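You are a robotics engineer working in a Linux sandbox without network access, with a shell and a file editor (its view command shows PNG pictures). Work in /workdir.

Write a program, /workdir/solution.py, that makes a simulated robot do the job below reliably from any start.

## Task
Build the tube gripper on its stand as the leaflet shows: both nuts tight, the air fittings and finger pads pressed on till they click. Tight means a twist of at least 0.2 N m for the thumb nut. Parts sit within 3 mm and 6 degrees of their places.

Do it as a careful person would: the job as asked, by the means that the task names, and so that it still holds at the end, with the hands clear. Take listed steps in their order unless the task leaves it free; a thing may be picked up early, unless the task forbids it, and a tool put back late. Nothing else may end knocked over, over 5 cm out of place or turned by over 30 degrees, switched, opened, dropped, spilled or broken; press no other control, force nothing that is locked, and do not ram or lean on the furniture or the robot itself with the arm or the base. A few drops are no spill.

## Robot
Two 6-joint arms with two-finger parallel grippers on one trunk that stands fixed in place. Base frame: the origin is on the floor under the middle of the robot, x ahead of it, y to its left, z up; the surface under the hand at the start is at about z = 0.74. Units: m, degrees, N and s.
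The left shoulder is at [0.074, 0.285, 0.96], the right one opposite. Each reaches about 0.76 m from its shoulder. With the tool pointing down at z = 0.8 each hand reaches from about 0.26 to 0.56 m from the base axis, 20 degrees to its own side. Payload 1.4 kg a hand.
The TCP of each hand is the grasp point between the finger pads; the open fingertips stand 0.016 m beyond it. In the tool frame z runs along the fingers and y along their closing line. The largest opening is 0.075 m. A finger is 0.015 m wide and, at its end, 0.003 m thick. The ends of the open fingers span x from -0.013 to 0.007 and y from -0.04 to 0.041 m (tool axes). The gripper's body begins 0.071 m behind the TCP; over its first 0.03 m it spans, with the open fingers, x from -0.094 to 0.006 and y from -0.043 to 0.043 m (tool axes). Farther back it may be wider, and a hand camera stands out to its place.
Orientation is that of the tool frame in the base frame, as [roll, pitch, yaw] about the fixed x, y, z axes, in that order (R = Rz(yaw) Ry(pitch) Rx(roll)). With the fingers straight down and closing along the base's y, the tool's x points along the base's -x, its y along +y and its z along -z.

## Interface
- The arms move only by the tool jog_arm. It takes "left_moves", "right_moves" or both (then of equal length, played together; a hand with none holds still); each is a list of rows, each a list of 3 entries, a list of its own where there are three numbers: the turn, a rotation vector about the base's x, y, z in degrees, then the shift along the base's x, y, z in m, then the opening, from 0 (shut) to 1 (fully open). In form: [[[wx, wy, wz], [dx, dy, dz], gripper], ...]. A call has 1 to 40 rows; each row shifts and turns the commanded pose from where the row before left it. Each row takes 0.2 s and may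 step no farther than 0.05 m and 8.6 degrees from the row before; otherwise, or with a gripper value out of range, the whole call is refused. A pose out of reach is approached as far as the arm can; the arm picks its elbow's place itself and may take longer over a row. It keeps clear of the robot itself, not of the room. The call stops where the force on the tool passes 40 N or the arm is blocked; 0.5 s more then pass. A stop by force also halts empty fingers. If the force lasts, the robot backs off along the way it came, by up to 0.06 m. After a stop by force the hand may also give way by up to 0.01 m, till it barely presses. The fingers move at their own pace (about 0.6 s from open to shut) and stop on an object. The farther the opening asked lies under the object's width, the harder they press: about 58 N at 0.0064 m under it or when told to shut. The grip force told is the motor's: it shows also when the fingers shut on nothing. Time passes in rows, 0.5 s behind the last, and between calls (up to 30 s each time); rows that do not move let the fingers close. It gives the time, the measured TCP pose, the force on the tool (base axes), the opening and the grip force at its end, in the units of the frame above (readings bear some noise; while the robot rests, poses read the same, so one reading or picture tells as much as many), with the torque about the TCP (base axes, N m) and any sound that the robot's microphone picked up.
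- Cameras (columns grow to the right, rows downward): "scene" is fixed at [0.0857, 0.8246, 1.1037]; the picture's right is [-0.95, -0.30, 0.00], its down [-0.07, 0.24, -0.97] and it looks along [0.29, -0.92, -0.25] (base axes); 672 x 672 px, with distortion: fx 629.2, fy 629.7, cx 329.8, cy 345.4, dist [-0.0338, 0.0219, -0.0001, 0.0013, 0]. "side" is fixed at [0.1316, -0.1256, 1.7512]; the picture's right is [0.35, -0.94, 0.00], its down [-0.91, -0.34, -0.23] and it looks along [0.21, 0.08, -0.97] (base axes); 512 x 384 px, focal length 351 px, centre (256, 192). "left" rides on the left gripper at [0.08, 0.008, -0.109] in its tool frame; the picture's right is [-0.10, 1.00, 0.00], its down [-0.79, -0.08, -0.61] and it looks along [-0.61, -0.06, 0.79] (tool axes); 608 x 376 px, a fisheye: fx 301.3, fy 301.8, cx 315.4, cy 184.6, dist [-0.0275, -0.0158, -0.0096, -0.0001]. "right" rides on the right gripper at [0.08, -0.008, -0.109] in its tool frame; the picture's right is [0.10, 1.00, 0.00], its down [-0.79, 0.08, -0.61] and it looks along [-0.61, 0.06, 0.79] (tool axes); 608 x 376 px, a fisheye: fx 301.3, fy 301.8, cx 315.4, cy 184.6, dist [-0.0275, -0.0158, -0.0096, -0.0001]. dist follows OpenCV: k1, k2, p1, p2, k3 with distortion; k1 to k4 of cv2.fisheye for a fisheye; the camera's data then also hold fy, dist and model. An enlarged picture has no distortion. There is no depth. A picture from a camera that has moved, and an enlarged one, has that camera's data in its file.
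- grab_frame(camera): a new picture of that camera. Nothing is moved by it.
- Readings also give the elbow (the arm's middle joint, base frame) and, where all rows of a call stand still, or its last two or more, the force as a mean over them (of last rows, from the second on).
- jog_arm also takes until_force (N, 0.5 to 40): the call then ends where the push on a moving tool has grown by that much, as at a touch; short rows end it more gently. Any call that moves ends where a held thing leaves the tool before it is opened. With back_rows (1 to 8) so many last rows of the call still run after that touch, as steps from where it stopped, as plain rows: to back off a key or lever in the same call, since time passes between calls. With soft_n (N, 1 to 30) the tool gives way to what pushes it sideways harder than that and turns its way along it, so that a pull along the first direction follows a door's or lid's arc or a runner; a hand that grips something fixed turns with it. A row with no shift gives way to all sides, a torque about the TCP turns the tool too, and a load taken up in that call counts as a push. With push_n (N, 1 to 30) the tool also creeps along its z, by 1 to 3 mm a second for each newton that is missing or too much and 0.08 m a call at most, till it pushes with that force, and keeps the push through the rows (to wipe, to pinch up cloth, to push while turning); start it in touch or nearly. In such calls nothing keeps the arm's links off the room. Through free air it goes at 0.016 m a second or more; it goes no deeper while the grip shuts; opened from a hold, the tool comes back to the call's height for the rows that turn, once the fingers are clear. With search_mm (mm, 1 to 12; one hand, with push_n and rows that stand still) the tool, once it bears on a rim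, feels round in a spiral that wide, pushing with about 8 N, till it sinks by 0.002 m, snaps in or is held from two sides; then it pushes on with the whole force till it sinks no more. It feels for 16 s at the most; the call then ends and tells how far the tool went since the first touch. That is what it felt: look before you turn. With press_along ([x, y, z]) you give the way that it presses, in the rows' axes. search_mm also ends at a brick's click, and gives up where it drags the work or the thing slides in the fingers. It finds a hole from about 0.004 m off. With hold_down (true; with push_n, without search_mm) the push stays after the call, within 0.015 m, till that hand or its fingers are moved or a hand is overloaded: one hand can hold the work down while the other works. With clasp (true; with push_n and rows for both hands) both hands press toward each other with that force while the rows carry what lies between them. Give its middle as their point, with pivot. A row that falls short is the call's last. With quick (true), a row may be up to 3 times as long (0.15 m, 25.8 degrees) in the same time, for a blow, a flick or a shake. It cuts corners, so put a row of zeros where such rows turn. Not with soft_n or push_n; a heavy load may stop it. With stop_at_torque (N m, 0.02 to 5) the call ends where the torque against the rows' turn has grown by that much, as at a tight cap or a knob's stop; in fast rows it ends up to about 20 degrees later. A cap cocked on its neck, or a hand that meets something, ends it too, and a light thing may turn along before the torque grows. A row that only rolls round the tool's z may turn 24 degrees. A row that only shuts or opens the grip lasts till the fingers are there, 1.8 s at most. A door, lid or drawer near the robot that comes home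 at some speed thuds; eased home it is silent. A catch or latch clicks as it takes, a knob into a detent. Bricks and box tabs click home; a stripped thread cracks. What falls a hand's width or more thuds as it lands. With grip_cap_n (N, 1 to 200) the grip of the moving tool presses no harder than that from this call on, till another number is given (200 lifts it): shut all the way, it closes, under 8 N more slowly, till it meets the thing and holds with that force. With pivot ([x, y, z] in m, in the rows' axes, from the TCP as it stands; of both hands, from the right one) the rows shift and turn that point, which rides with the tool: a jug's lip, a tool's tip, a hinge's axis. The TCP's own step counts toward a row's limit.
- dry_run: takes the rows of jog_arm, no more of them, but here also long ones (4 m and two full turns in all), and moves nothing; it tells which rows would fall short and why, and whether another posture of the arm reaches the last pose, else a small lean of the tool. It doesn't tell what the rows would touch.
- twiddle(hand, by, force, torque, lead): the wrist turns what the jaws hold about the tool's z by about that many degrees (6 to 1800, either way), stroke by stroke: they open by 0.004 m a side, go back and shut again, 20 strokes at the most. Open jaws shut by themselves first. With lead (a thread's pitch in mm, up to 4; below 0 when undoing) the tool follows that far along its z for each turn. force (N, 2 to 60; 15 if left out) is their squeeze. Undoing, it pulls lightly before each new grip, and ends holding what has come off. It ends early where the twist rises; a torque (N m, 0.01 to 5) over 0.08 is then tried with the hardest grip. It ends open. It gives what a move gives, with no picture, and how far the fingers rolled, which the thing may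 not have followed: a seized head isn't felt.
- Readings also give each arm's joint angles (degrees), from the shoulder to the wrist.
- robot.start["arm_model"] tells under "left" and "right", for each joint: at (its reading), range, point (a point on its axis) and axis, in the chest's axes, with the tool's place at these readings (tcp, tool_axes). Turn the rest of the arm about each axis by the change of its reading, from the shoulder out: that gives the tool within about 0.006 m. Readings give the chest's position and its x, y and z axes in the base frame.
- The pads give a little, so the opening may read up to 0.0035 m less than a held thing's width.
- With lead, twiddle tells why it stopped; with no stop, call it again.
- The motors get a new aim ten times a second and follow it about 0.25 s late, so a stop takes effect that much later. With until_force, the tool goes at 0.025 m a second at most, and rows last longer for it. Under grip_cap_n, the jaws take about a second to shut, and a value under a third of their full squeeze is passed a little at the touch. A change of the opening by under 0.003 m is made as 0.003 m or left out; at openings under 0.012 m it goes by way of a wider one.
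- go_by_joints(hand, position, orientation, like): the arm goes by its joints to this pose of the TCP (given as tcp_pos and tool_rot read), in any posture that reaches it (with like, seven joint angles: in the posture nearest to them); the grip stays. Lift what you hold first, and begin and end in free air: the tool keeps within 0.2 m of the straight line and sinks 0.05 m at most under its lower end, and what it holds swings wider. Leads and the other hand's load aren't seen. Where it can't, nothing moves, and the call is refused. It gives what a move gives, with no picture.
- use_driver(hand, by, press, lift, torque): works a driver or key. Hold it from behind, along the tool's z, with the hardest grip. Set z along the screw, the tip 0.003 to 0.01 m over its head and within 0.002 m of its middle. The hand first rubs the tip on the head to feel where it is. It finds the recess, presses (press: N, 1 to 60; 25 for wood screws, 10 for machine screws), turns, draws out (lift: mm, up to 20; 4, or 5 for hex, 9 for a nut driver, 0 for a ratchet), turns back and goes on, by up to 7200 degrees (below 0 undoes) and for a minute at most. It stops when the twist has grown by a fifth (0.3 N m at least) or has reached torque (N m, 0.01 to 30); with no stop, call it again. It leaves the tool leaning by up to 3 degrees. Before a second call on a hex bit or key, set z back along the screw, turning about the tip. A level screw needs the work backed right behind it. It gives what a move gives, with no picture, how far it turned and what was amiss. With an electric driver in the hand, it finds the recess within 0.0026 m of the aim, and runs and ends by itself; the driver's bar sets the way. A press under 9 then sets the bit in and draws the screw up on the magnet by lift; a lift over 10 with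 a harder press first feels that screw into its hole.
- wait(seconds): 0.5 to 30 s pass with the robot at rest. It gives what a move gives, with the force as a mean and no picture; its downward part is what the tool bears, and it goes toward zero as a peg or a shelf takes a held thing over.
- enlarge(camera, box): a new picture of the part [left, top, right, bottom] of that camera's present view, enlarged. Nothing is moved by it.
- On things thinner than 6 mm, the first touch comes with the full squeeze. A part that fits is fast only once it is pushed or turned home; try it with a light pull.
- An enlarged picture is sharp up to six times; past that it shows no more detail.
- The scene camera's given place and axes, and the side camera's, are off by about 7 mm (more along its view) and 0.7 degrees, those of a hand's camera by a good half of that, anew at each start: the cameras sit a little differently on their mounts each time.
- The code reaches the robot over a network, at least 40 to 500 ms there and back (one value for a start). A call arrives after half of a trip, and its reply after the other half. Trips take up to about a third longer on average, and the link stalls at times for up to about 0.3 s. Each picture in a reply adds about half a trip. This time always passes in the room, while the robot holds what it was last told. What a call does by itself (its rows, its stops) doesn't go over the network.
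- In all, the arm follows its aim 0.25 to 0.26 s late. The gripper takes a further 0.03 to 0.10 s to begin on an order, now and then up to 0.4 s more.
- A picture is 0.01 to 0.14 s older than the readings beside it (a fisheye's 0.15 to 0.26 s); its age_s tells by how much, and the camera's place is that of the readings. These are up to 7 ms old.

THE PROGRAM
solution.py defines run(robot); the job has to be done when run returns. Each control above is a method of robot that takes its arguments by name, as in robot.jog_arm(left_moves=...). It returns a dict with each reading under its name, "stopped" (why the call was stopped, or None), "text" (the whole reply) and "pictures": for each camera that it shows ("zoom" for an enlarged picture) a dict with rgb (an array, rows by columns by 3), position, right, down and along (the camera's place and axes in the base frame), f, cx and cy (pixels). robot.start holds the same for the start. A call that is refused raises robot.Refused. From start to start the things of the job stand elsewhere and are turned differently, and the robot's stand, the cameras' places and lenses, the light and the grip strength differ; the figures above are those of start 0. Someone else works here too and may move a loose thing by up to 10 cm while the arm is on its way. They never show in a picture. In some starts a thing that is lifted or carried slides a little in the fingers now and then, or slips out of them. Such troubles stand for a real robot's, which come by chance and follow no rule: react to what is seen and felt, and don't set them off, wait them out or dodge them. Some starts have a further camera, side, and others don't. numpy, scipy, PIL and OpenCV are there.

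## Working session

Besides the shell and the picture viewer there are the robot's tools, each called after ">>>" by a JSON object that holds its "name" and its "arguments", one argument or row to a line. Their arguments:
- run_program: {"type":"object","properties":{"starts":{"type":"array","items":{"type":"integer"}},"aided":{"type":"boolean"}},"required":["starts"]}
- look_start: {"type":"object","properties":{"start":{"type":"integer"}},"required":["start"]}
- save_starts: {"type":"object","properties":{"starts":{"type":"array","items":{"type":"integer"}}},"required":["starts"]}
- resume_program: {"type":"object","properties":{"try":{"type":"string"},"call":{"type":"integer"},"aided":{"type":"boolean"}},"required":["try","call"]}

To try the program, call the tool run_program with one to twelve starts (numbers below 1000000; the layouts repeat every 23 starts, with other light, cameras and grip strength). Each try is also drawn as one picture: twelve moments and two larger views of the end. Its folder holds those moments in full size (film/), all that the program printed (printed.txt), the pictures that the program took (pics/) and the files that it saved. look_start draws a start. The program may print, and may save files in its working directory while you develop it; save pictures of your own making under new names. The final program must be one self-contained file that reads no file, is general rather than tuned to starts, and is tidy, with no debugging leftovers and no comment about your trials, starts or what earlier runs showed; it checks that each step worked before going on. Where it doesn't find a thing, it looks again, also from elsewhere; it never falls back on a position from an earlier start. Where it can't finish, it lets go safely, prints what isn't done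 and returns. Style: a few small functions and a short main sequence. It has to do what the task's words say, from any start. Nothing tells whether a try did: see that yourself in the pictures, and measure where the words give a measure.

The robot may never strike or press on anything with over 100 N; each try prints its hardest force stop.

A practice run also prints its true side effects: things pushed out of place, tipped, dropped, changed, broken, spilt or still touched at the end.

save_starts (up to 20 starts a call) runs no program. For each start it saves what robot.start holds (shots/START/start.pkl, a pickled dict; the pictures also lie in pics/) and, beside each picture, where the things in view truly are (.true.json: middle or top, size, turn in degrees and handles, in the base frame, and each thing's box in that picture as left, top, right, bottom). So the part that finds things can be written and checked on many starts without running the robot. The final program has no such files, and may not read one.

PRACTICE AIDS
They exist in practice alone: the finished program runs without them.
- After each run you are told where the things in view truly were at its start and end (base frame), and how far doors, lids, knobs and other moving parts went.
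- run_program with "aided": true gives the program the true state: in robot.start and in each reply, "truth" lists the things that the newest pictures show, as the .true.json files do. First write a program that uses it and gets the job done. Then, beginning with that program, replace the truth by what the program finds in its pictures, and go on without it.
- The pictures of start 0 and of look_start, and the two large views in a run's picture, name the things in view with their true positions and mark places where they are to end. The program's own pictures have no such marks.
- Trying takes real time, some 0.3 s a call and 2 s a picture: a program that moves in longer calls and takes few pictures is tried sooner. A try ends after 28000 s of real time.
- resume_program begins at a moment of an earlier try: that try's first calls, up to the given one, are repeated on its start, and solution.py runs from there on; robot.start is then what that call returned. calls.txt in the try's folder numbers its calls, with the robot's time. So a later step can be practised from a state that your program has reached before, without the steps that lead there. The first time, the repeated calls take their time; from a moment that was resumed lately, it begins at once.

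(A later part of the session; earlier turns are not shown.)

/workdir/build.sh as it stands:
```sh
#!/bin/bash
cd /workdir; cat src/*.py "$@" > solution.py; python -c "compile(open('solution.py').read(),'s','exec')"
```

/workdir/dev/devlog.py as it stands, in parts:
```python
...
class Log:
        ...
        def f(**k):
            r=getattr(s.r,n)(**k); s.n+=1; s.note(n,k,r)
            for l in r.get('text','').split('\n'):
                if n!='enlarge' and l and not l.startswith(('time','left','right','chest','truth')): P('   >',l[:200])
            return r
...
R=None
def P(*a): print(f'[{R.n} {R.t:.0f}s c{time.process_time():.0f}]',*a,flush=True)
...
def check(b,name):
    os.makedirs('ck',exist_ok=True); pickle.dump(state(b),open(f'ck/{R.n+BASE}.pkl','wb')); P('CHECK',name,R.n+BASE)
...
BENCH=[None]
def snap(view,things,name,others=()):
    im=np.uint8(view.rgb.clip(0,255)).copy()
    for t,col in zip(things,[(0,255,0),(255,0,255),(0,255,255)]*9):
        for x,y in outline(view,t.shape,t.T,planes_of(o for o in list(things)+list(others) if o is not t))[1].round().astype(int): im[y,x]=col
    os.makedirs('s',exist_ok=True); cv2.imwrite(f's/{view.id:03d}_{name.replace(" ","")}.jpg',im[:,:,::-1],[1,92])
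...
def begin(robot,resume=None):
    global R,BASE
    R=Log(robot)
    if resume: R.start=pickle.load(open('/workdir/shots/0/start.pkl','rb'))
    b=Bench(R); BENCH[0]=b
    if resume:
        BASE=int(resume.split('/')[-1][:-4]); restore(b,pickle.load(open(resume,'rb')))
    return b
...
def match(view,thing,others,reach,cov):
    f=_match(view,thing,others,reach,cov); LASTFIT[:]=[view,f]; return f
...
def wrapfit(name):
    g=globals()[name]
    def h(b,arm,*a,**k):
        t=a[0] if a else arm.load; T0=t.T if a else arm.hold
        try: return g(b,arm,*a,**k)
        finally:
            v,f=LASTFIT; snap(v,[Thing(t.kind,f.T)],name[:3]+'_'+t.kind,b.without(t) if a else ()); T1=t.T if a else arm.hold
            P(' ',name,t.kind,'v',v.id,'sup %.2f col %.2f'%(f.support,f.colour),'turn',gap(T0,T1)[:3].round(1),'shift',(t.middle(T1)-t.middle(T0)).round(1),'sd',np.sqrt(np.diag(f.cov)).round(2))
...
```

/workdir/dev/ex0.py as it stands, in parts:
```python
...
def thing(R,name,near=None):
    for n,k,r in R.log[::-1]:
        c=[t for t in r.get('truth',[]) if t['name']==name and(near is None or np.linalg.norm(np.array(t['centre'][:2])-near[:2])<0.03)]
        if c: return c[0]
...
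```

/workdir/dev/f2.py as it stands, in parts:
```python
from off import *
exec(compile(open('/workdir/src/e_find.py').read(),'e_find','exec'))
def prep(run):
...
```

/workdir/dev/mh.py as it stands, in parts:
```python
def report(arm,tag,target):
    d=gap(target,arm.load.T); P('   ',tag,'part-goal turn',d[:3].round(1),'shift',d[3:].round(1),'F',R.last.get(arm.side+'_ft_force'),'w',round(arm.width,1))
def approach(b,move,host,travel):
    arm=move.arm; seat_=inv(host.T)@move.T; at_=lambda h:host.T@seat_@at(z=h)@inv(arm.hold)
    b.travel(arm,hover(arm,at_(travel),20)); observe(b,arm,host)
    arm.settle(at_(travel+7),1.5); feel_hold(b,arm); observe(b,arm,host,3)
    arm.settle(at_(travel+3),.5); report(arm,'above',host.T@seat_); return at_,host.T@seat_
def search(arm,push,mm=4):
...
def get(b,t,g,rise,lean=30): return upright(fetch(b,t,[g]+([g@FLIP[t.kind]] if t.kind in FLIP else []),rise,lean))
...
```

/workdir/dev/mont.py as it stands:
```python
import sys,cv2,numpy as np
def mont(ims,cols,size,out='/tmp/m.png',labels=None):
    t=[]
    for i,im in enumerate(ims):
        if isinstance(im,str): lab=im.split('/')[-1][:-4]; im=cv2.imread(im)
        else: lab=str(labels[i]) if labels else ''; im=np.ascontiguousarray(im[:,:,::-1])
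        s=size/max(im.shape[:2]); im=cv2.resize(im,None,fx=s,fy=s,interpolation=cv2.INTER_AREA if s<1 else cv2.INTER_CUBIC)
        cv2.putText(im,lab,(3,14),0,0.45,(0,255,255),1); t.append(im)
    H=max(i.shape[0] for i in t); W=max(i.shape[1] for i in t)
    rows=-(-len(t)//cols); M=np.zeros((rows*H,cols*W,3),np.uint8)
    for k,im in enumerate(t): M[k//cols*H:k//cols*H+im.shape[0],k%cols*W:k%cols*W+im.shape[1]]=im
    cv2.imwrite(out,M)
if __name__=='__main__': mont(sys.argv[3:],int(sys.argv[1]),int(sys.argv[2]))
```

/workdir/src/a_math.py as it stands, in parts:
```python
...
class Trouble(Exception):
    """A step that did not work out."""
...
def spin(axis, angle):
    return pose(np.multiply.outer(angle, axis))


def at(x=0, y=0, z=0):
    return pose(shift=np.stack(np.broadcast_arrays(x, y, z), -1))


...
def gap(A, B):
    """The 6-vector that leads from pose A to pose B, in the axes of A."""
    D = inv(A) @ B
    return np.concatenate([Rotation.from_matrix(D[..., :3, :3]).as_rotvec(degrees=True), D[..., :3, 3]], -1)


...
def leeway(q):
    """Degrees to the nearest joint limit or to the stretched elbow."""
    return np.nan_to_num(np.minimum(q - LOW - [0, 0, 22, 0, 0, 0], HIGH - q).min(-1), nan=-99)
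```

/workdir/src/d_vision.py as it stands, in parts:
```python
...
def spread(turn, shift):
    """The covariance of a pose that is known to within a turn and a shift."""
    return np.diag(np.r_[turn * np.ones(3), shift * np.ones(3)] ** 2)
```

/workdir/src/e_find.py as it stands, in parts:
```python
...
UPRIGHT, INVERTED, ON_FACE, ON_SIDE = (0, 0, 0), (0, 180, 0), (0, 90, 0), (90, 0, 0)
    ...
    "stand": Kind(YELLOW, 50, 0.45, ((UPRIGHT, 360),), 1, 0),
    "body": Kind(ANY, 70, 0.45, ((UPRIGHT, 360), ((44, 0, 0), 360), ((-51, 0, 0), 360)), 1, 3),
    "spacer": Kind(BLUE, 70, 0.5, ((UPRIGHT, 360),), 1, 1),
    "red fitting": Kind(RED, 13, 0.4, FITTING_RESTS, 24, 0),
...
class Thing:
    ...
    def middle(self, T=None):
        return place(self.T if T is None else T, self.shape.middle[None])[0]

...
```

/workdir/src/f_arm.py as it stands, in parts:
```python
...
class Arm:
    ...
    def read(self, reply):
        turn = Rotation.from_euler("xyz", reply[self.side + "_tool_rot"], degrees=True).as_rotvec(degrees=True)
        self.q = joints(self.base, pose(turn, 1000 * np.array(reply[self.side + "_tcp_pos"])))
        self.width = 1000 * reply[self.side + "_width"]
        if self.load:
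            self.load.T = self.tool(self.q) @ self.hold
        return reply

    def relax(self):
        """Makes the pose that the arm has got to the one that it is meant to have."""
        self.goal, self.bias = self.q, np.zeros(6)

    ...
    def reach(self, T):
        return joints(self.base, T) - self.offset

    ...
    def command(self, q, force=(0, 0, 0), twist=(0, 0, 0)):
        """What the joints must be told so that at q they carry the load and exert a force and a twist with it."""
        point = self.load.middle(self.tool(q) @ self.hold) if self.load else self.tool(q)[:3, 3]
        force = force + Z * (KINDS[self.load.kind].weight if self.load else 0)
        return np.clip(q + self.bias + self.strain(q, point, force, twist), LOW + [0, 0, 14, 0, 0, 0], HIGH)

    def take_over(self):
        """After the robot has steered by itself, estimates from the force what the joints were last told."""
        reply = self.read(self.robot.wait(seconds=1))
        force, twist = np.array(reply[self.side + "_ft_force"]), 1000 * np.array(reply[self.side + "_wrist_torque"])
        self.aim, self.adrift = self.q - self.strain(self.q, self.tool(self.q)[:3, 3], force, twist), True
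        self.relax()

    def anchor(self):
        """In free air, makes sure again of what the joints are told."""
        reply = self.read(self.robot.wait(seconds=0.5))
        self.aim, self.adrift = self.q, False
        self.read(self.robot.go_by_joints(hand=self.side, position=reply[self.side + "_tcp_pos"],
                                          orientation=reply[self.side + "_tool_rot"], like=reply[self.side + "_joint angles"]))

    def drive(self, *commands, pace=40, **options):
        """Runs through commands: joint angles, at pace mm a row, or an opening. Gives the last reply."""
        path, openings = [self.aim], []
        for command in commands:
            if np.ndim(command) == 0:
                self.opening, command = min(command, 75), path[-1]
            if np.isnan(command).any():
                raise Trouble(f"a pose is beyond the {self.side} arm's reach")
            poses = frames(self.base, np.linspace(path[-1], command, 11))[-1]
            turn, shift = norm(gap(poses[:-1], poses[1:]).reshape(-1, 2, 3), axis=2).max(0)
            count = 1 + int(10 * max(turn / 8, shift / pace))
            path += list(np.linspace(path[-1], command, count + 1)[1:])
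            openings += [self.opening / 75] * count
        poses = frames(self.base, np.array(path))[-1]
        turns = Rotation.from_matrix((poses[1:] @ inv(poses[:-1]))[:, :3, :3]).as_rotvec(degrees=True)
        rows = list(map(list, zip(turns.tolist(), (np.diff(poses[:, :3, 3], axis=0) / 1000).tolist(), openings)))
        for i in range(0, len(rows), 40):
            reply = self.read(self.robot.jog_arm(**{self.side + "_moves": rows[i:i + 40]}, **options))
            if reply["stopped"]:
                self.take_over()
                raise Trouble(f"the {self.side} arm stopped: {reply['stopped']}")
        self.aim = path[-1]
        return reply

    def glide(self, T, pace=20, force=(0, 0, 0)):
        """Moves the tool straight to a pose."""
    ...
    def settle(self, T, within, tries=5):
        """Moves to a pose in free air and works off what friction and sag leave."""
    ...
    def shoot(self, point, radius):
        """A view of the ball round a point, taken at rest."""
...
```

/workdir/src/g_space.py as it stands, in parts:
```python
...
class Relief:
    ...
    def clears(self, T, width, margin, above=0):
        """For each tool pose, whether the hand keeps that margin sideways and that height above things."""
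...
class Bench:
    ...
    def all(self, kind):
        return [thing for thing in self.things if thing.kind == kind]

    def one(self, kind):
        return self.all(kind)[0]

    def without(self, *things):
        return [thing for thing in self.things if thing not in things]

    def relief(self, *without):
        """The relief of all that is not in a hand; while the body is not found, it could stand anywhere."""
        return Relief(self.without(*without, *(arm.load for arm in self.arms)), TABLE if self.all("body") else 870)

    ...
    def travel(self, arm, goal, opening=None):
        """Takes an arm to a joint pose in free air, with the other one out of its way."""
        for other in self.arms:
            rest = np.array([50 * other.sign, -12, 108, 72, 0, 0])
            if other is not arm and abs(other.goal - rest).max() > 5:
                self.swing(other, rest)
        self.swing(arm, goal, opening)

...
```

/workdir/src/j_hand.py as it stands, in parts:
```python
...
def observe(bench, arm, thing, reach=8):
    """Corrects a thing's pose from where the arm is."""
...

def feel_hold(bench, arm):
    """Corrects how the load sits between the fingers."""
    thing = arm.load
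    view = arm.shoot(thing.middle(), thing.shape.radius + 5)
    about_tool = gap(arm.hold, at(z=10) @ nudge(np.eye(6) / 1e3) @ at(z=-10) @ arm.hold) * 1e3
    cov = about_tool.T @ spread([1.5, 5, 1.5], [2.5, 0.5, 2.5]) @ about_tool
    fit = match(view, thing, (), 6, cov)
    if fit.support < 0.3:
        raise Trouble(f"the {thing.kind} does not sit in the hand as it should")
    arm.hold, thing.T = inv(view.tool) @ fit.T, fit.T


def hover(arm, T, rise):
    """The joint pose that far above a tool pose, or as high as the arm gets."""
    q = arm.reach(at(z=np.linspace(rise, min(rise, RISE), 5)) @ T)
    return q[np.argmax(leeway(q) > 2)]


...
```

```bash
cd /workdir; cat dev/lay.py; cat dev/lg.py; ls shots; cat runs/020_start0/printed.txt | tail -60
```

```text
import json,glob,numpy as np,cv2,sys
def things(s):
    out=[]
    for f in glob.glob(f'/workdir/shots/{s}/pics/*.true.json'):
        for t in json.load(open(f))['things']:
            if 'size' in t and 'centre' in t and not any(t['name']==u['name'] and t['centre']==u['centre'] for u in out): out.append(t)
    return out
COL={'stand':(90,90,90),'spacer':(200,80,0),'body':(160,160,160),'dowel':(255,0,255),'sensor':(0,200,200),'finger pad':(0,120,255),'gripper finger':(0,0,0),'nut':(0,150,150),'red':(0,0,255),'blue':(255,0,0),'board':(120,170,200)}
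if __name__=='__main__':
  S=470; tiles=[]
  for s in range(20):
    im=np.full((300,470,3),255,np.uint8); P=lambda x,y:(int(275-y*S),int(385-x*S))
    for y in(.3,-.3): cv2.circle(im,P(.06,y),int(.5*S),(200,255,200),1)
    for t in sorted(things(s),key=lambda t:-t['size'][0]):
        c=[v for k,v in COL.items() if k in t['name']]; c=c[0] if c else (0,255,0)
        a=np.radians(t['yaw']); R=np.array([[np.cos(a),-np.sin(a)],[np.sin(a),np.cos(a)]])
        pts=np.array([P(*(R@(np.array(t['size'][:2])*k/2)+t['centre'][:2])) for k in([-1,-1],[1,-1],[1,1],[-1,1])])
        cv2.polylines(im,[pts],True,c,1 if t['size'][0]>.05 else 2)
        if t['name'] in('gripper stand','gripper body'): cv2.line(im,tuple(pts[0]),tuple(pts[1]),(0,200,255),3)
        if t['tilt']>3: cv2.putText(im,str(t['tilt']),(pts[:,0].max()+2,pts[:,1].max()),0,.3,c)
    cv2.putText(im,f'{s} n={len(things(s))}',(3,14),0,.5,(0,0,0)); tiles.append(im)
  cv2.imwrite('/tmp/m.png',np.vstack([np.hstack(tiles[i:i+4]) for i in range(0,20,4)]))
import sys,pickle,numpy as np
def log(run):
    L=[]; f=open(f'/workdir/runs/{run}/log.pkl','rb')
    while 1:
        try: L.append(pickle.load(f))
        except EOFError: return L
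if __name__=='__main__':
  L=log(sys.argv[1]); a,b=int(sys.argv[2]),int(sys.argv[3])
  for i,(n,k,r) in list(enumerate(L))[a:b+1]:
    if n=='enlarge': continue
    h=[s for s in('left','right') if s+'_moves' in k or k.get('hand')==s] or [H]; H=h=h[0]; m=k.get(h+'_moves',[])
    print(i,n[:4],h[0],len(m),(np.sum([x[1] for x in m],0)*1000).round(1) if m else '',(np.array(r[h+'_tcp_pos'])*1000).round(1),r[h+'_tool_rot'],'F',r[h+'_ft_force'],'w',round(r[h+'_width']*1000,1),r.get('stopped') or '',r.get('sound',''))
0
1
10
11
12
13
14
15
16
17
18
19
2
3
4
5
6
7
8
9
[0 218s c1] plan dowel right w 8 open 24.0 24.0 tilt 0.0 0.0 q [ 49.  20. 130.  27.  -1. -25.] [ 41.  50.  74.  54.  -2. -78.] final
[3 224s c1]   observe dowel v 1 sup 0.79 col 1.00 turn [-0.5  0.3  0.6] shift [0.  0.1 0. ] sd [0.16 0.08 2.14 0.05 0.23 0.53]
[14 235s c1]   feel_hold dowel v 2 sup 0.88 col 1.00 turn [ 1.  -0.9 -0.1] shift [ 1.7 -0.2 -0.8] sd [0.15 0.07 1.34 0.03 0.19 0.36]
[17 239s c1]   observe stand v 3 sup 0.71 col 0.82 turn [ 0.1 -0.2 -0.3] shift [ 1.1 -1.4 -0.9] sd [0.18 0.16 0.08 0.09 0.09 0.26]
[22 243s c1]   feel_hold dowel v 4 sup 0.56 col 1.00 turn [ 1.5  0.  -0.3] shift [ 5.3  0.1 -1. ] sd [0.16 0.07 1.35 0.04 0.2  0.41]
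[24 245s c2]   observe stand v 5 sup 0.73 col 0.87 turn [-0.2 -0.1  0.1] shift [-0.1  0.1  0.2] sd [0.16 0.14 0.08 0.09 0.09 0.23]
[29 250s c2]     above part-goal turn [-0.4 -0.1  0. ] shift [ 0.4 -0.3 15.6] F [-5.9, -6.9, 1.1] w 6.4
[35 255s c2]     offset part-goal turn [-0.2  0.1  0. ] shift [ 1.8 -0.  14.8] F [-5.5, -4.4, 3.6] w 6.4
[36 272s c2]    > the right tool went since the first touch: [0.0004, -0.0002, -0.0001]
[36 272s c2] search None
[37 274s c2] aim-q [-0.29  3.57  2.15  1.04 -2.48  0.42]
[39 277s c2] F after [-2.3, -1.4, 0.8]
[39 277s c2]     searched part-goal turn [-1.7 -6.3  1. ] shift [20.2 -5.7 20.5] F [-2.3, -1.4, 0.8] w 6.7
[43 281s c2] done dowel v 6 sup 0.48 [ 1.1  1.3  0.1  3.3 -3.3 -4.2]
[43 281s c2] CHECK dowel 205
[43 281s c2] plan spacer right w 44 open 55.0 60.0 tilt 15.0 15.0 q [ 69.  55.  72.  37.  -7. -21.] [ 39.  48.  77.  43. -13. -49.] final
[45 284s c2] anchor before [-0.08 -0.92  0.4   4.1  -0.52  0.9 ] after [ 0.03  0.09 -0.26  0.19  0.1  -0.  ]
[48 288s c2]   observe spacer v 7 sup 0.85 col 0.97 turn [-1.2  0.6  0.3] shift [0.8 1.1 0.2] sd [0.56 0.14 0.06 0.09 0.11 0.19]
[56 296s c2]   feel_hold spacer v 8 sup 0.78 col 0.98 turn [ 0.4  0.2 -0.2] shift [ 0.4 -0.  -0. ] sd [0.37 0.09 0.07 0.08 0.1  0.13]
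[57 298s c2] bias [-0.19 -0.01  0.8  -0.71 -0.4  -0.21] aim-q [-0.05 -1.15 -0.5   0.04 -0.3  -0.15] F [0.6, 1.1, -2.7]
[60 302s c3]   observe stand v 9 sup 0.74 col 0.70 turn [ 0.3  0.2 -0. ] shift [0.  1.3 1.3] sd [0.23 0.17 0.07 0.07 0.13 0.27]
[63 304s c3]   feel_hold spacer v 10 sup 0.78 col 0.99 turn [ 0.2 -0.1 -0. ] shift [ 0.1 -0.2 -0.3] sd [0.36 0.09 0.07 0.08 0.1  0.13]
[65 306s c3]   observe stand v 11 sup 0.77 col 0.70 turn [0.2 0.1 0.1] shift [-0.6  0.3 -0. ] sd [0.21 0.17 0.07 0.07 0.12 0.26]
[71 312s c3]     above part-goal turn [ 0.1 -0.   0. ] shift [ 0.4  0.2 36.7] F [3.2, 2.3, -3.3] w 43.7
[71 312s c3] bias [-0.   -1.1   0.41 -0.6   0.03 -0.03]
[71 312s c3] CHECK above 233
[72 313s c3]     (31.5, 0) part-goal turn [ 0.3  0.2 -0.1] shift [ 0.6  1.5 33.4] F [-6.1, -4.6, -1.5] w 43.7
[73 314s c3]     (28.5, 1) part-goal turn [ 0.4  0.3 -0.1] shift [ 0.4  0.3 30. ] F [3.4, 3.3, -1.9] w 43.7
[74 315s c3]     (24.5, 2) part-goal turn [ 0.3  0.3 -0.1] shift [ 1.3  0.3 24.9] F [-7.8, -4.9, -2.2] w 43.7
[75 316s c3]     (6, 2) part-goal turn [0.2 0.1 0.2] shift [-0.6 -1.5  6.4] F [-1.8, -3.4, 0.0] w 43.7
[76 317s c3]     (0, 3) part-goal turn [0.1 0.1 0.1] shift [ 0.1 -0.9 -0.5] F [-0.6, -0.6, 0.1] w 43.7
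[77 319s c3]     (0, 6) part-goal turn [0.  0.1 0. ] shift [ 1.1 -0.4 -1. ] F [3.3, 2.2, 1.4] w 43.7
[81 322s c3] done spacer v 12 sup 0.89 [-0.3 -0.2  0.1  0.4 -0.8 -1.2]
[81 322s c3] CHECK spacer 243
[81 322s c4] plan body left w 42.0 open 58.0 58.0 tilt 15.0 15.0 q [ -5.  22. 109.  47. -16. -87.] [-40.  43.  64.  60. -11. -40.] final
[85 331s c4]   observe body v 13 sup 0.68 col 0.86 turn [ 0.2  0.1 -0. ] shift [-1.1 -1.4  4.3] sd [0.14 0.11 0.12 0.14 0.18 0.3 ]
[92 339s c4]   feel_hold body v 14 sup 0.64 col 0.86 turn [-0.1 -0.   0.2] shift [-1.9 -0.2  4.3] sd [0.14 0.11 0.12 0.15 0.19 0.23]
[93 341s c4] bias [ 0.23  0.19  0.36 -0.3  -0.04 -0.01] aim-q [ 0.28 -1.34 -1.4   0.34 -0.18  0.31] F [0.2, 0.0, -4.9]
[96 345s c4]   observe stand v 15 sup 0.80 col 0.71 turn [-0.6 -0.1  0.1] shift [ 1.7 -1.6 -0.2] sd [0.24 0.32 0.08 0.24 0.08 0.3 ]
[102 351s c4]   feel_hold body v 16 sup 0.69 col 0.88 turn [ 0.1  0.  -0. ] shift [-0.  -0.   0.2] sd [0.13 0.1  0.12 0.14 0.18 0.22]
[104 352s c4]   observe stand v 17 sup 0.78 col 0.76 turn [-0.4 -0.2  0.2] shift [ 1.1  0.6 -0.1] sd [0.23 0.32 0.08 0.25 0.08 0.3 ]
[107 355s c4]     above part-goal turn [ 0.1 -0.1  0. ] shift [ 0.4  0.4 24. ] F [0.6, -0.1, -5.0] w 41.9
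[107 355s c4] bias [ 0.13 -0.37 -0.54  0.13  0.03  0.19]
[107 355s c4] CHECK above 269
[108 356s c4]     (19.5, 0) part-goal turn [-0.2  0.2 -0.1] shift [-0.5 -1.8 19.4] F [-8.4, 7.7, -7.8] w 41.9
[109 357s c4]     (16.5, 1) part-goal turn [-0.4  0.2 -0.1] shift [-0.7 -2.  14.2] F [-9.1, 8.2, -7.4] w 41.9
[110 358s c4]     (12.5, 2) part-goal turn [-0.4  0.2 -0.2] shift [ 0.1 -2.5  8.9] F [7.5, -5.6, -3.4] w 41.9
[111 360s c4]     (6, 2) part-goal turn [-0.4  0.3 -0. ] shift [-0.8 -1.5  3. ] F [1.4, -1.7, -3.9] w 41.9
[112 361s c4]     (0, 3) part-goal turn [-0.2  0.2 -0.3] shift [ 0.6 -2.1  1.6] F [8.8, -5.3, 0.4] w 41.9
[113 362s c4]     (0, 6) part-goal turn [-0.2  0.1 -0.2] shift [-0.5 -1.5  0.5] F [4.0, -3.3, 3.8] w 41.9
[117 365s c4] done body v 18 sup 0.73 [ 0.7 -0.5 -0.2  0.7 -2.4 -0.5]
[117 365s c4] CHECK body 279
```

View /workdir/start0/pics/000_scene.png

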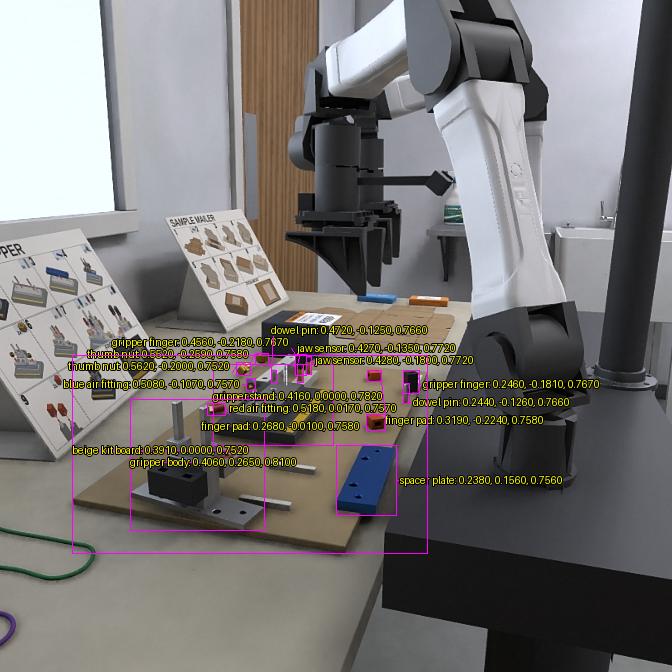

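```bash
cd /workdir && rm -f /tmp/m.png; python dev/lay.py; ls pics | head; ls runs/020_start0 runs/020_start0/ck; cat runs/020_start0/calls.txt | head -20
```

```text
runs/020_start0:
calls.txt
ck
film
film.png
log.pkl
pics
printed.txt
s
solution.py
v

runs/020_start0/ck:
205.pkl
233.pkl
243.pkl
269.pkl
279.pkl
1 2.1 s jog_arm
2 4.9 s jog_arm
3 5.9 s jog_arm
4 7.1 s wait
5 7.3 s enlarge
6 8.9 s jog_arm
7 10.1 s wait
8 10.3 s enlarge
9 11.7 s jog_arm
10 12.9 s wait
11 13.0 s enlarge
12 14.9 s jog_arm
13 16.1 s wait
14 16.3 s enlarge
15 19.1 s jog_arm
16 20.8 s jog_arm
17 21.9 s jog_arm
18 23.1 s wait
19 23.3 s enlarge
20 24.7 s jog_arm
```

View /tmp/m.png

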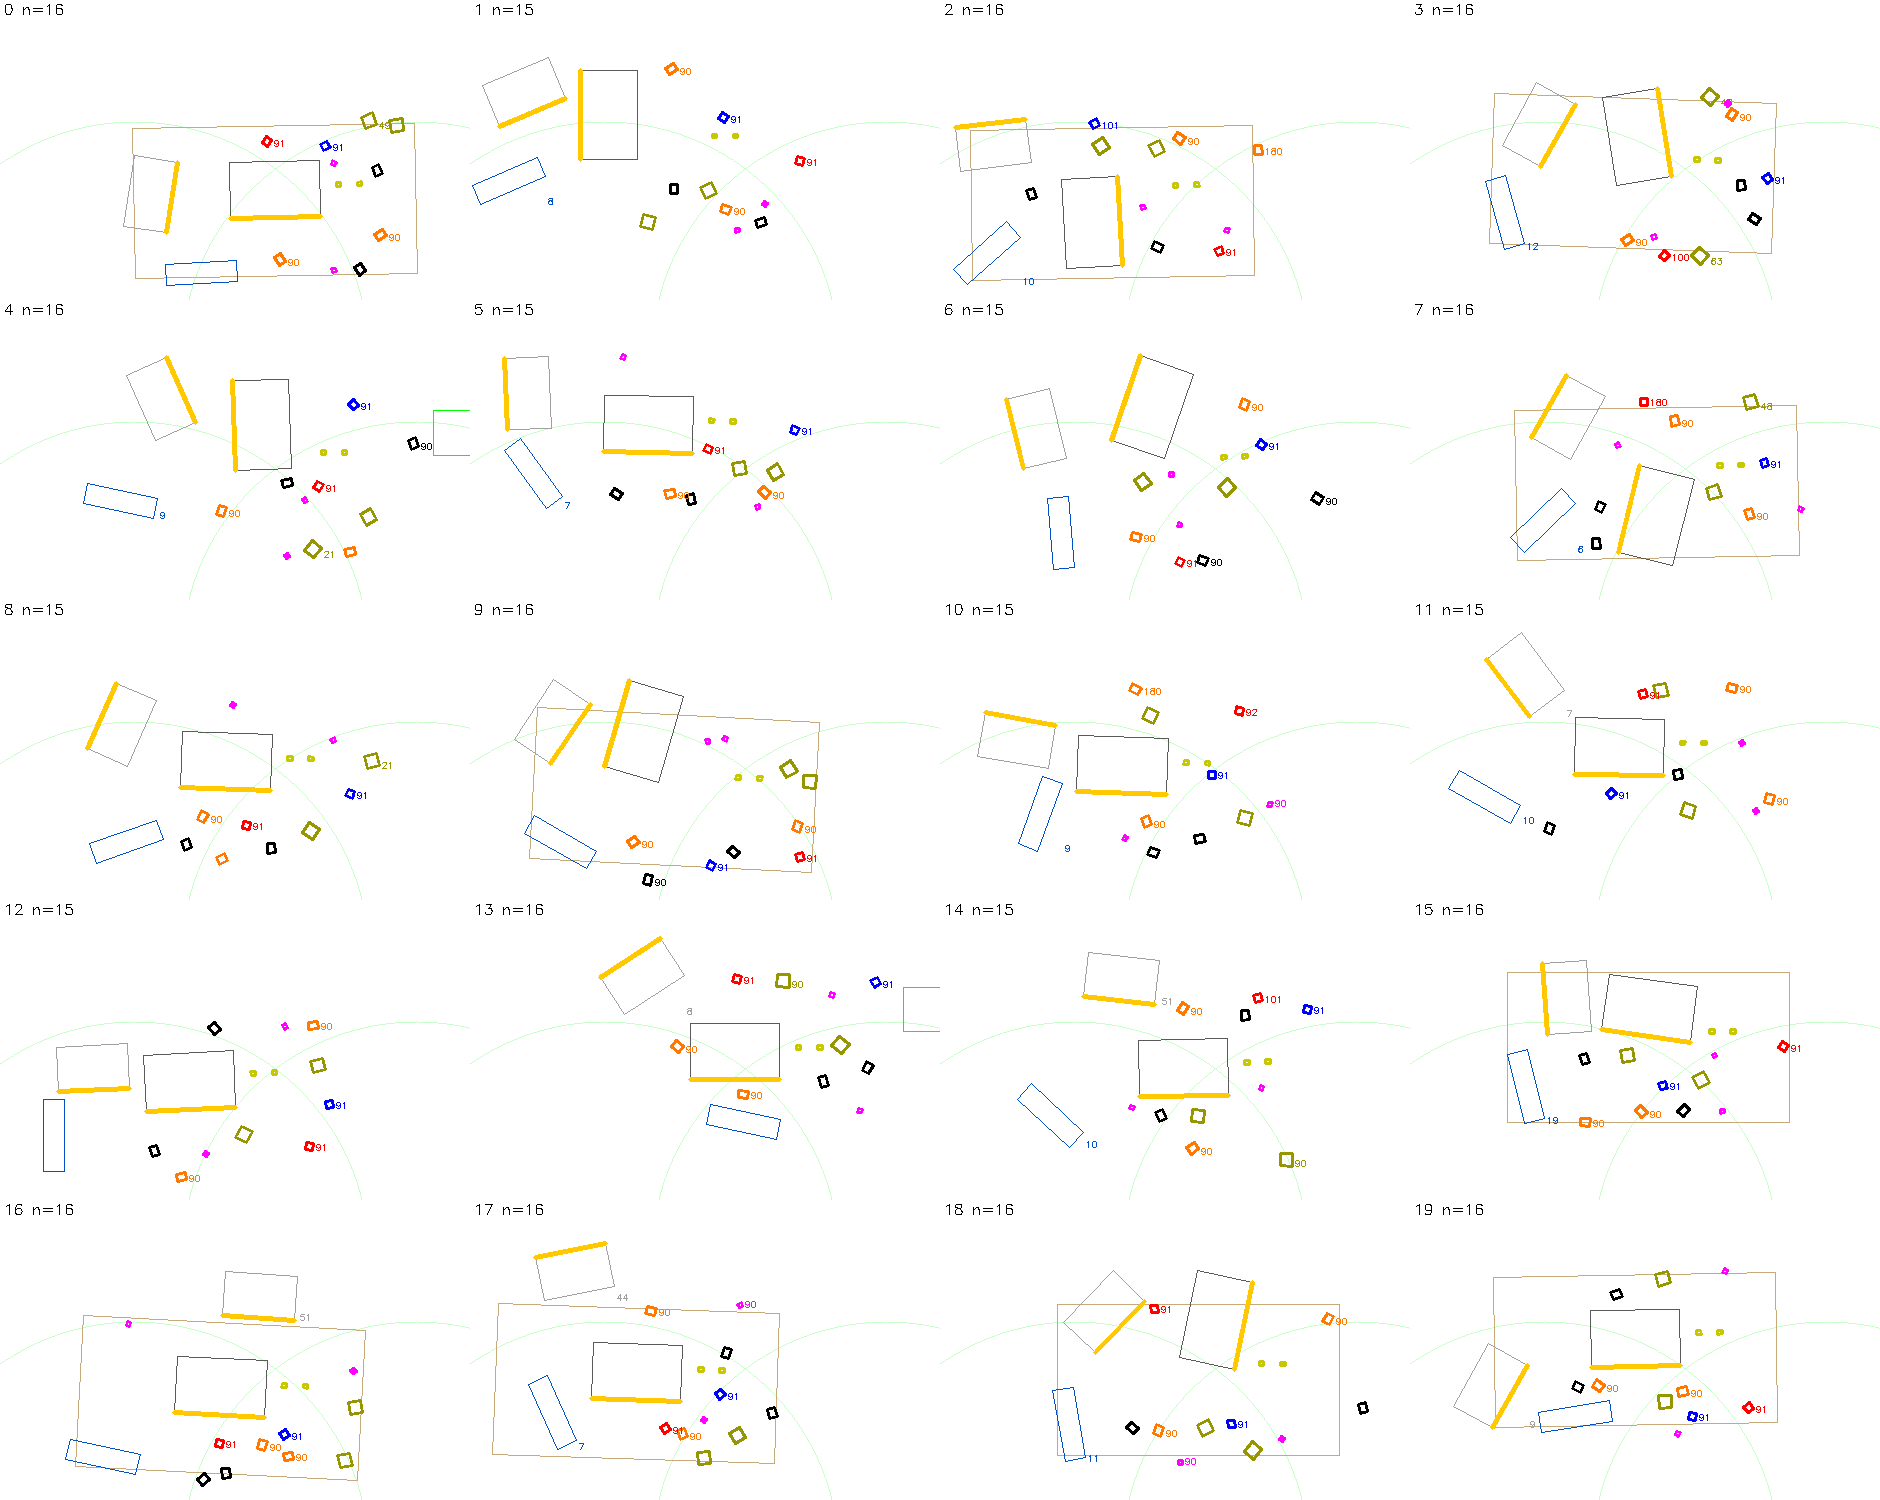

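```bash
cd /workdir && python - <<'E'
import re
def sub(f,a,b):
    s=open(f).read(); assert s.count(a)==1,(f,a,s.count(a)); open(f,'w').write(s.replace(a,b))
sub('src/e_find.py','((-51, 0, 0), 360)), 1, 3)','((-51, 0, 0), 360)), 1, 5)')
sub('src/e_find.py','((UPRIGHT, 360),), 1, 1)','((UPRIGHT, 360),), 1, 2.5)')
s=open('src/f_arm.py').read()
a=s.index('    def take_over'); b=s.index('    def anchor')
open('src/f_arm.py','w').write(s[:a]+s[b:])
sub('src/f_arm.py','''                self.take_over()
''','''                self.aim, self.adrift = self.q, True
                self.relax()
''')
sub('src/j_hand.py','''def feel_hold(bench, arm):
    """Corrects how the load sits between the fingers."""''','''def feel_hold(arm, needed=0.3):
    """Corrects how the load sits between the fingers, if the match has the needed support. Gives that support."""''')
sub('src/j_hand.py','''    if fit.support < 0.3:
        raise Trouble(f"the {thing.kind} does not sit in the hand as it should")
    arm.hold, thing.T = inv(view.tool) @ fit.T, fit.T
''','''    if fit.support > needed:
        arm.hold, thing.T = inv(view.tool) @ fit.T, fit.T
    return fit.support
''')
sub('src/j_hand.py','''    feel_hold(bench, arm)
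''','''    arm.clarity = feel_hold(arm)
''')
sub('dev/devlog.py','''    def h(b,arm,*a,**k):
        t=a[0] if a else arm.load; T0=t.T if a else arm.hold
        try: return g(b,arm,*a,**k)''','''    def h(*A,**k):
        b=BENCH[0]; arm,a=(A[0],()) if name=='feel_hold' else (A[1],A[2:])
        t=a[0] if a else arm.load; T0=t.T if a else arm.hold
        try: return g(*A,**k)''')
sub('dev/mh.py','''b.travel(arm,hover(arm,at_(travel),20)); observe(b,arm,host)
    arm.settle(at_(travel+7),1.5); feel_hold(b,arm); observe(b,arm,host,3)
    arm.settle(at_(travel+3),.5); report''','''b.travel(arm,hover(arm,at_(travel),20)); observe(b,arm,host); feel_hold(arm,.85*arm.clarity)
    arm.settle(at_(travel+7),1.5); observe(b,arm,host,3)
    arm.settle(at_(travel+2),.5); report''')
E
cat > dev/m4.py <<'E'
def arc(b,arm,T,grip,opening):
    A=np.arange(-180,181,4.); tools=T@spin(Z,A)@grip; rel=b.relief(*b.all('nut'))
    ok=(leeway(arm.reach(tools))>3)&(leeway(arm.reach(at(z=18)@tools))>2)&rel.clears(tools,opening,3)
    i=j=45
    while ok[i-1]: i-=1
    while ok[j+1]: j+=1
    return A[j],A[i]
def run(robot):
    b=begin(robot,'/workdir/runs/020_start0/ck/279.pkl')
    try:
        stand=b.one('stand'); b.all('dowel')[1].T=at(460,-12,769)
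        t=b.all('nut')[0]; P([n.T[:3,3] for n in b.all('nut')])
        g=stand.T@at(62,0,18.8); m=get(b,t,g,40,12); arm=m.arm
        a0,a1=arc(b,arm,m.T,inv(arm.hold),34); P('arc',a0,a1); m=m._replace(T=m.T@spin(Z,a0))
        at_,goal=approach(b,m,stand,14.7); check(b,'above')
        for h,F in((12,0),(10,1),(8,2),(8,4)):
            arm.glide(at_(h),4,-F*Z); report(arm,(h,F),goal)
        check(b,'on')
        G=inv(arm.hold); h=gap(goal,t.T)[5]
        def cmd(a,h,F=0): return arm.command(arm.reach(goal@at(z=h)@spin(Z,a)@G),-F*Z)
        for k in range(12):
            arm.load=t
            arm.drive(*[cmd(a,h,4) for a in np.arange(0,a1-a0-1,-4)[::2]]); report(arm,k,goal); P('tq',R.last[arm.side+'_wrist_torque'],'lag',(arm.aim-arm.q).round(1))
            h=gap(goal,t.T)[5]+1; arm.load=None
            arm.drive(cmd(a1-a0,h),cmd(a1-a0,h),34,*[cmd(a,h) for a in np.arange(0,a1-a0-1,-4)[::2][::-1]])
            t.T=goal@at(z=h); v=arm.shoot(t.middle(),25); f=match(v,t,b.without(t),6,spread(2,[1,1,5])); snap(v,[Thing(t.kind,f.T)],'nut',b.without(t)); d=gap(goal,f.T); P('seen',f.support,d)
            h=d[5]; arm.drive(cmd(0,h),cmd(0,h),21)
        arm.drive(34)
    except Trouble as e: P('TROUBLE',e)
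E
./build.sh dev/devlog.py dev/mh.py dev/m4.py
```

```text
(no output)
```

>>> {"name": "resume_program", "arguments": {
  "try": "020_start0",
  "call": 279
}}

```text
start 0: the program ran to its end; ended at 509 s after 89 calls; force stops 0; side effects: none; picture: runs/021_start0/film.png
truly, at the start (base frame, m): gripper stand middle [0.416, 0.0, 0.782], turned -89.0 degrees; spacer plate middle [0.238, 0.156, 0.756], turned -87.0 degrees; gripper body middle [0.406, 0.265, 0.81], turned -9.0 degrees; dowel pin middle [0.244, -0.126, 0.766], turned -75.0 degrees; jaw sensor middle [0.427, -0.135, 0.772], turned -89.0 degrees; gripper finger middle [0.456, -0.218, 0.767], turned 114.0 degrees; dowel pin middle [0.472, -0.125, 0.766], turned -111.0 degrees; jaw sensor middle [0.428, -0.18, 0.772], turned -89.0 degrees; gripper finger middle [0.246, -0.181, 0.767], turned 126.0 degrees; thumb nut middle [0.562, -0.2, 0.752], turned 111.0 degrees; red air fitting middle [0.518, 0.017, 0.757], turned -127.0 degrees; finger pad middle [0.319, -0.224, 0.758], turned 30.0 degrees; thumb nut middle [0.552, -0.259, 0.758], turned 7.0 degrees; blue air fitting middle [0.508, -0.107, 0.757], turned -63.0 degrees; finger pad middle [0.268, -0.01, 0.758], turned 122.0 degrees; beige kit board middle [0.391, 0.0, 0.752], turned -89.0 degrees
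truly, at the end (base frame, m): gripper stand middle [0.416, 0.0, 0.782], turned -89.0 degrees; spacer plate middle [0.426, 0.0, 0.787], turned -89.0 degrees; gripper body middle [0.42, 0.0, 0.853], turned -89.0 degrees; dowel pin middle [0.468, -0.008, 0.785], turned -28.0 degrees; jaw sensor middle [0.428, -0.135, 0.772], turned -89.0 degrees; gripper finger middle [0.456, -0.218, 0.767], turned 114.0 degrees; dowel pin middle [0.437, 0.036, 0.785], turned -94.0 degrees; jaw sensor middle [0.428, -0.18, 0.772], turned -89.0 degrees; gripper finger middle [0.246, -0.181, 0.767], turned 126.0 degrees; thumb nut middle [0.562, -0.2, 0.752], turned 113.0 degrees; red air fitting middle [0.519, 0.016, 0.758], turned -48.0 degrees; finger pad middle [0.319, -0.224, 0.758], turned 26.0 degrees; thumb nut middle [0.427, -0.062, 0.813], turned -148.0 degrees; blue air fitting middle [0.509, -0.106, 0.758], turned 17.0 degrees; finger pad middle [0.268, -0.01, 0.758], turned 120.0 degrees; beige kit board middle [0.391, 0.0, 0.752], turned -89.0 degrees
truly, parts that move: brown mailer left front ear turns from 90 (shut) to 0 (open) degrees: -0 at the start, -0 to -0 on the way, -0 at the end
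45 [-1.41  0.45  1.25  0.22  1.44  5.09]
[39 422s c2]     2 part-goal turn [  0.4   0.5 -31.3] shift [-1.1 -0.4  5.1] F [6.2, 2.5, 4.1] w 24.6
[39 422s c2] tq [-0.13, 0.06, 0.0] lag [-0.   1.3  0.8  0.4  0.6  0.6]
[42 426s c2] seen 0.703461986213253 [-0.92 -0.35  0.03  0.34  0.86  4.97]
[44 431s c2]     3 part-goal turn [  0.3   0.5 -31.2] shift [-1.5 -0.5  6.2] F [2.4, 0.2, 5.7] w 24.6
[44 431s c2] tq [-0.1, -0.18, 0.02] lag [-0.   1.3  1.   0.2  0.7  0.7]
[47 435s c2] seen 0.6888242575441711 [-0.83 -0.72  0.84  0.45  1.7   5.18]
[49 439s c2]     4 part-goal turn [  0.1   0.4 -31.2] shift [-1.2 -0.2  5.3] F [1.2, 1.3, 5.4] w 24.6
[49 439s c2] tq [-0.04, -0.27, 0.04] lag [0.1 1.2 0.9 0.4 0.9 0.8]
[52 444s c2] seen 0.6527175279095006 [-1.92 -0.16  0.75  0.55  0.17  6.35]
[54 448s c2]     5 part-goal turn [  0.1   0.4 -31.1] shift [-1.3 -0.8  6.2] F [2.4, 0.9, 4.9] w 24.6
[54 448s c2] tq [0.03, -0.24, 0.02] lag [0.  1.1 0.9 0.4 0.9 0.9]
[57 452s c3] seen 0.683219997726038 [-1.21 -0.69  0.6   0.47  1.67  5.14]
[59 457s c3]     6 part-goal turn [  0.1   0.7 -31.4] shift [-1.2 -0.7  6.1] F [2.9, 2.1, 4.3] w 24.6
[59 457s c3] tq [-0.06, -0.02, 0.05] lag [0.  1.6 0.4 0.8 0.8 0.5]
[62 461s c3] seen 0.6568555798874018 [-1.62 -0.58 -0.03  0.62  0.85  5.83]
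[64 466s c3]     7 part-goal turn [  0.1   0.6 -31.3] shift [-0.9 -1.1  7.3] F [6.5, 2.3, 2.3] w 24.6
[64 466s c3] tq [0.04, -0.03, 0.09] lag [-0.   1.6  0.5  0.6  0.9  0.6]
[67 470s c3] seen 0.6572572736594146 [-0.6  -0.94 -0.52  0.61  0.78  5.06]
[69 475s c3]     8 part-goal turn [  0.2   0.8 -30.9] shift [-0.9 -0.4  7.1] F [2.8, 1.2, 4.5] w 24.4
[69 475s c3] tq [-0.13, -0.13, 0.08] lag [0.1 1.8 0.4 0.7 0.8 1.1]
[72 479s c3] seen 0.5561375185031665 [-0.54 -1.71 -0.17  0.52  0.49  5.4 ]
[74 484s c3]     9 part-goal turn [  0.2   0.8 -31.5] shift [-0.2 -0.8  7.3] F [-4.7, -3.0, 3.1] w 24.6
[74 484s c3] tq [-0.01, -0.04, 0.06] lag [ 0.   2.  -0.1  0.9  0.8  0.4]
[77 488s c3] seen 0.6332791706571023 [-0.4  -0.67 -0.05  0.56  0.66  6.18]
[79 493s c3]     10 part-goal turn [ -0.    0.9 -31. ] shift [-0.8  0.1  8. ] F [2.9, 0.3, 4.4] w 24.6
[79 493s c3] tq [-0.12, -0.07, 0.05] lag [0.2 1.8 0.2 0.9 1.  1.1]
[82 497s c3] seen 0.5669278829015821 [-0.47 -0.55  0.08  0.14  0.53  5.82]
[84 501s c3]     11 part-goal turn [  0.1   0.6 -30.9] shift [-0.3  0.3  8.9] F [1.1, -0.3, 3.8] w 24.6
[84 501s c3] tq [0.02, -0.3, 0.06] lag [0.2 1.7 0.6 0.3 0.9 1.3]
[87 506s c3] seen 0.658039024018912 [ 0.53 -0.51 -0.48  0.46  0.37  6.37]
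```

```bash
cd /workdir && head -40 runs/021_start0/printed.txt; ls runs/021_start0/s; rm -f /tmp/m.png; python dev/mont.py 4 450 $(ls runs/021_start0/s/* | head -7) $(ls runs/021_start0/s/* | tail -1)
```

```text
[0 365s c1] [array([ 541.61, -265.56,  749.96]), array([ 547.22, -204.14,  746.73])]
[0 365s c1] plan nut right w 25.5 open 41.5 41.5 tilt 2.0 1.0 q [  9.  63.  57.  59.  -1. -78.] [ 27.  41.  86.  51.  -2. 103.] final
[4 376s c1]   observe nut v 1 sup 0.63 col 0.96 turn [ 0.3  0.4 -0.7] shift [ 1.3  0.6 -0. ] sd [0.28 0.29 1.36 0.07 0.14 0.23]
[14 385s c1]   feel_hold nut v 2 sup 0.65 col 0.95 turn [-0.8  0.8  0.5] shift [-1.3  0.2  1.7] sd [0.16 0.24 0.99 0.07 0.15 0.16]
[14 385s c1] arc 24.0 -8.0
[17 392s c2]   observe stand v 3 sup 0.71 col 0.50 turn [ 0.3 -0.  -0.2] shift [-4.   0.9 -1.1] sd [0.18 0.13 0.06 0.14 0.07 0.21]
[19 393s c2]   feel_hold nut v 4 sup 0.67 col 0.95 turn [-0.3  0.7  0.2] shift [ 0.1 -0.  -0.2] sd [0.15 0.23 0.99 0.07 0.13 0.15]
[22 396s c2]   observe stand v 5 sup 0.80 col 0.49 turn [0.2 0.  0.1] shift [-0.   0.5 -0.1] sd [0.16 0.12 0.06 0.14 0.06 0.22]
[24 398s c2]     above part-goal turn [ 0.2  0.  -0.1] shift [-0.1 -0.2 16.5] F [1.7, 0.4, 0.2] w 24.2
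[24 398s c2] CHECK above 303
[25 399s c2]     (12, 0) part-goal turn [ 0.2  0.  -0.1] shift [-0.7 -0.  12.7] F [1.2, 0.1, 1.1] w 24.2
[26 400s c2]     (10, 1) part-goal turn [ 0.3 -0.1  0. ] shift [0.5 1.1 8.1] F [-6.0, -2.7, -0.9] w 24.2
[27 401s c2]     (8, 2) part-goal turn [ 0.6 -0.  -0.2] shift [-0.3  1.4  5.1] F [1.1, 0.0, 1.2] w 24.2
[28 402s c2]     (8, 4) part-goal turn [ 0.6 -0.  -0.2] shift [0.  1.7 4.6] F [-0.6, -1.3, 4.6] w 24.2
[28 402s c2] CHECK on 307
[29 404s c2]     0 part-goal turn [  0.6  -0.1 -31. ] shift [0.5 1.4 4.2] F [1.4, -0.1, 4.8] w 24.2
[29 404s c2] tq [0.16, -0.52, 0.03] lag [ 0.2  0.9  1.3 -0.3  0.4  1.1]
[32 409s c2] seen 0.6727898716534817 [-0.88 -0.21  0.02  0.48  1.01  4.93]
[34 413s c2]     1 part-goal turn [  0.2   0.1 -31.2] shift [-0.7  0.1  4.4] F [-0.8, -1.4, 3.8] w 24.6
[34 413s c2] tq [0.03, -0.44, 0.06] lag [ 0.1  0.9  1.3 -0.1  0.8  0.9]
[37 418s c2] seen 0.6499740602552145 [-1.41  0.45  1.25  0.22  1.44  5.09]
[39 422s c2]     2 part-goal turn [  0.4   0.5 -31.3] shift [-1.1 -0.4  5.1] F [6.2, 2.5, 4.1] w 24.6
[39 422s c2] tq [-0.13, 0.06, 0.0] lag [-0.   1.3  0.8  0.4  0.6  0.6]
[42 426s c2] seen 0.703461986213253 [-0.92 -0.35  0.03  0.34  0.86  4.97]
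[44 431s c2]     3 part-goal turn [  0.3   0.5 -31.2] shift [-1.5 -0.5  6.2] F [2.4, 0.2, 5.7] w 24.6
[44 431s c2] tq [-0.1, -0.18, 0.02] lag [-0.   1.3  1.   0.2  0.7  0.7]
[47 435s c2] seen 0.6888242575441711 [-0.83 -0.72  0.84  0.45  1.7   5.18]
[49 439s c2]     4 part-goal turn [  0.1   0.4 -31.2] shift [-1.2 -0.2  5.3] F [1.2, 1.3, 5.4] w 24.6
[49 439s c2] tq [-0.04, -0.27, 0.04] lag [0.1 1.2 0.9 0.4 0.9 0.8]
[52 444s c2] seen 0.6527175279095006 [-1.92 -0.16  0.75  0.55  0.17  6.35]
[54 448s c2]     5 part-goal turn [  0.1   0.4 -31.1] shift [-1.3 -0.8  6.2] F [2.4, 0.9, 4.9] w 24.6
[54 448s c2] tq [0.03, -0.24, 0.02] lag [0.  1.1 0.9 0.4 0.9 0.9]
[57 452s c3] seen 0.683219997726038 [-1.21 -0.69  0.6   0.47  1.67  5.14]
[59 457s c3]     6 part-goal turn [  0.1   0.7 -31.4] shift [-1.2 -0.7  6.1] F [2.9, 2.1, 4.3] w 24.6
[59 457s c3] tq [-0.06, -0.02, 0.05] lag [0.  1.6 0.4 0.8 0.8 0.5]
[62 461s c3] seen 0.6568555798874018 [-1.62 -0.58 -0.03  0.62  0.85  5.83]
[64 466s c3]     7 part-goal turn [  0.1   0.6 -31.3] shift [-0.9 -1.1  7.3] F [6.5, 2.3, 2.3] w 24.6
[64 466s c3] tq [0.04, -0.03, 0.09] lag [-0.   1.6  0.5  0.6  0.9  0.6]
[67 470s c3] seen 0.6572572736594146 [-0.6  -0.94 -0.52  0.61  0.78  5.06]
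[69 475s c3]     8 part-goal turn [  0.2   0.8 -30.9] shift [-0.9 -0.4  7.1] F [2.8, 1.2, 4.5] w 24.4
001_obs_nut.jpg
002_fee_nut.jpg
003_obs_stand.jpg
004_fee_nut.jpg
005_obs_stand.jpg
006_nut.jpg
007_nut.jpg
008_nut.jpg
009_nut.jpg
010_nut.jpg
011_nut.jpg
012_nut.jpg
013_nut.jpg
014_nut.jpg
015_nut.jpg
016_nut.jpg
017_nut.jpg
```

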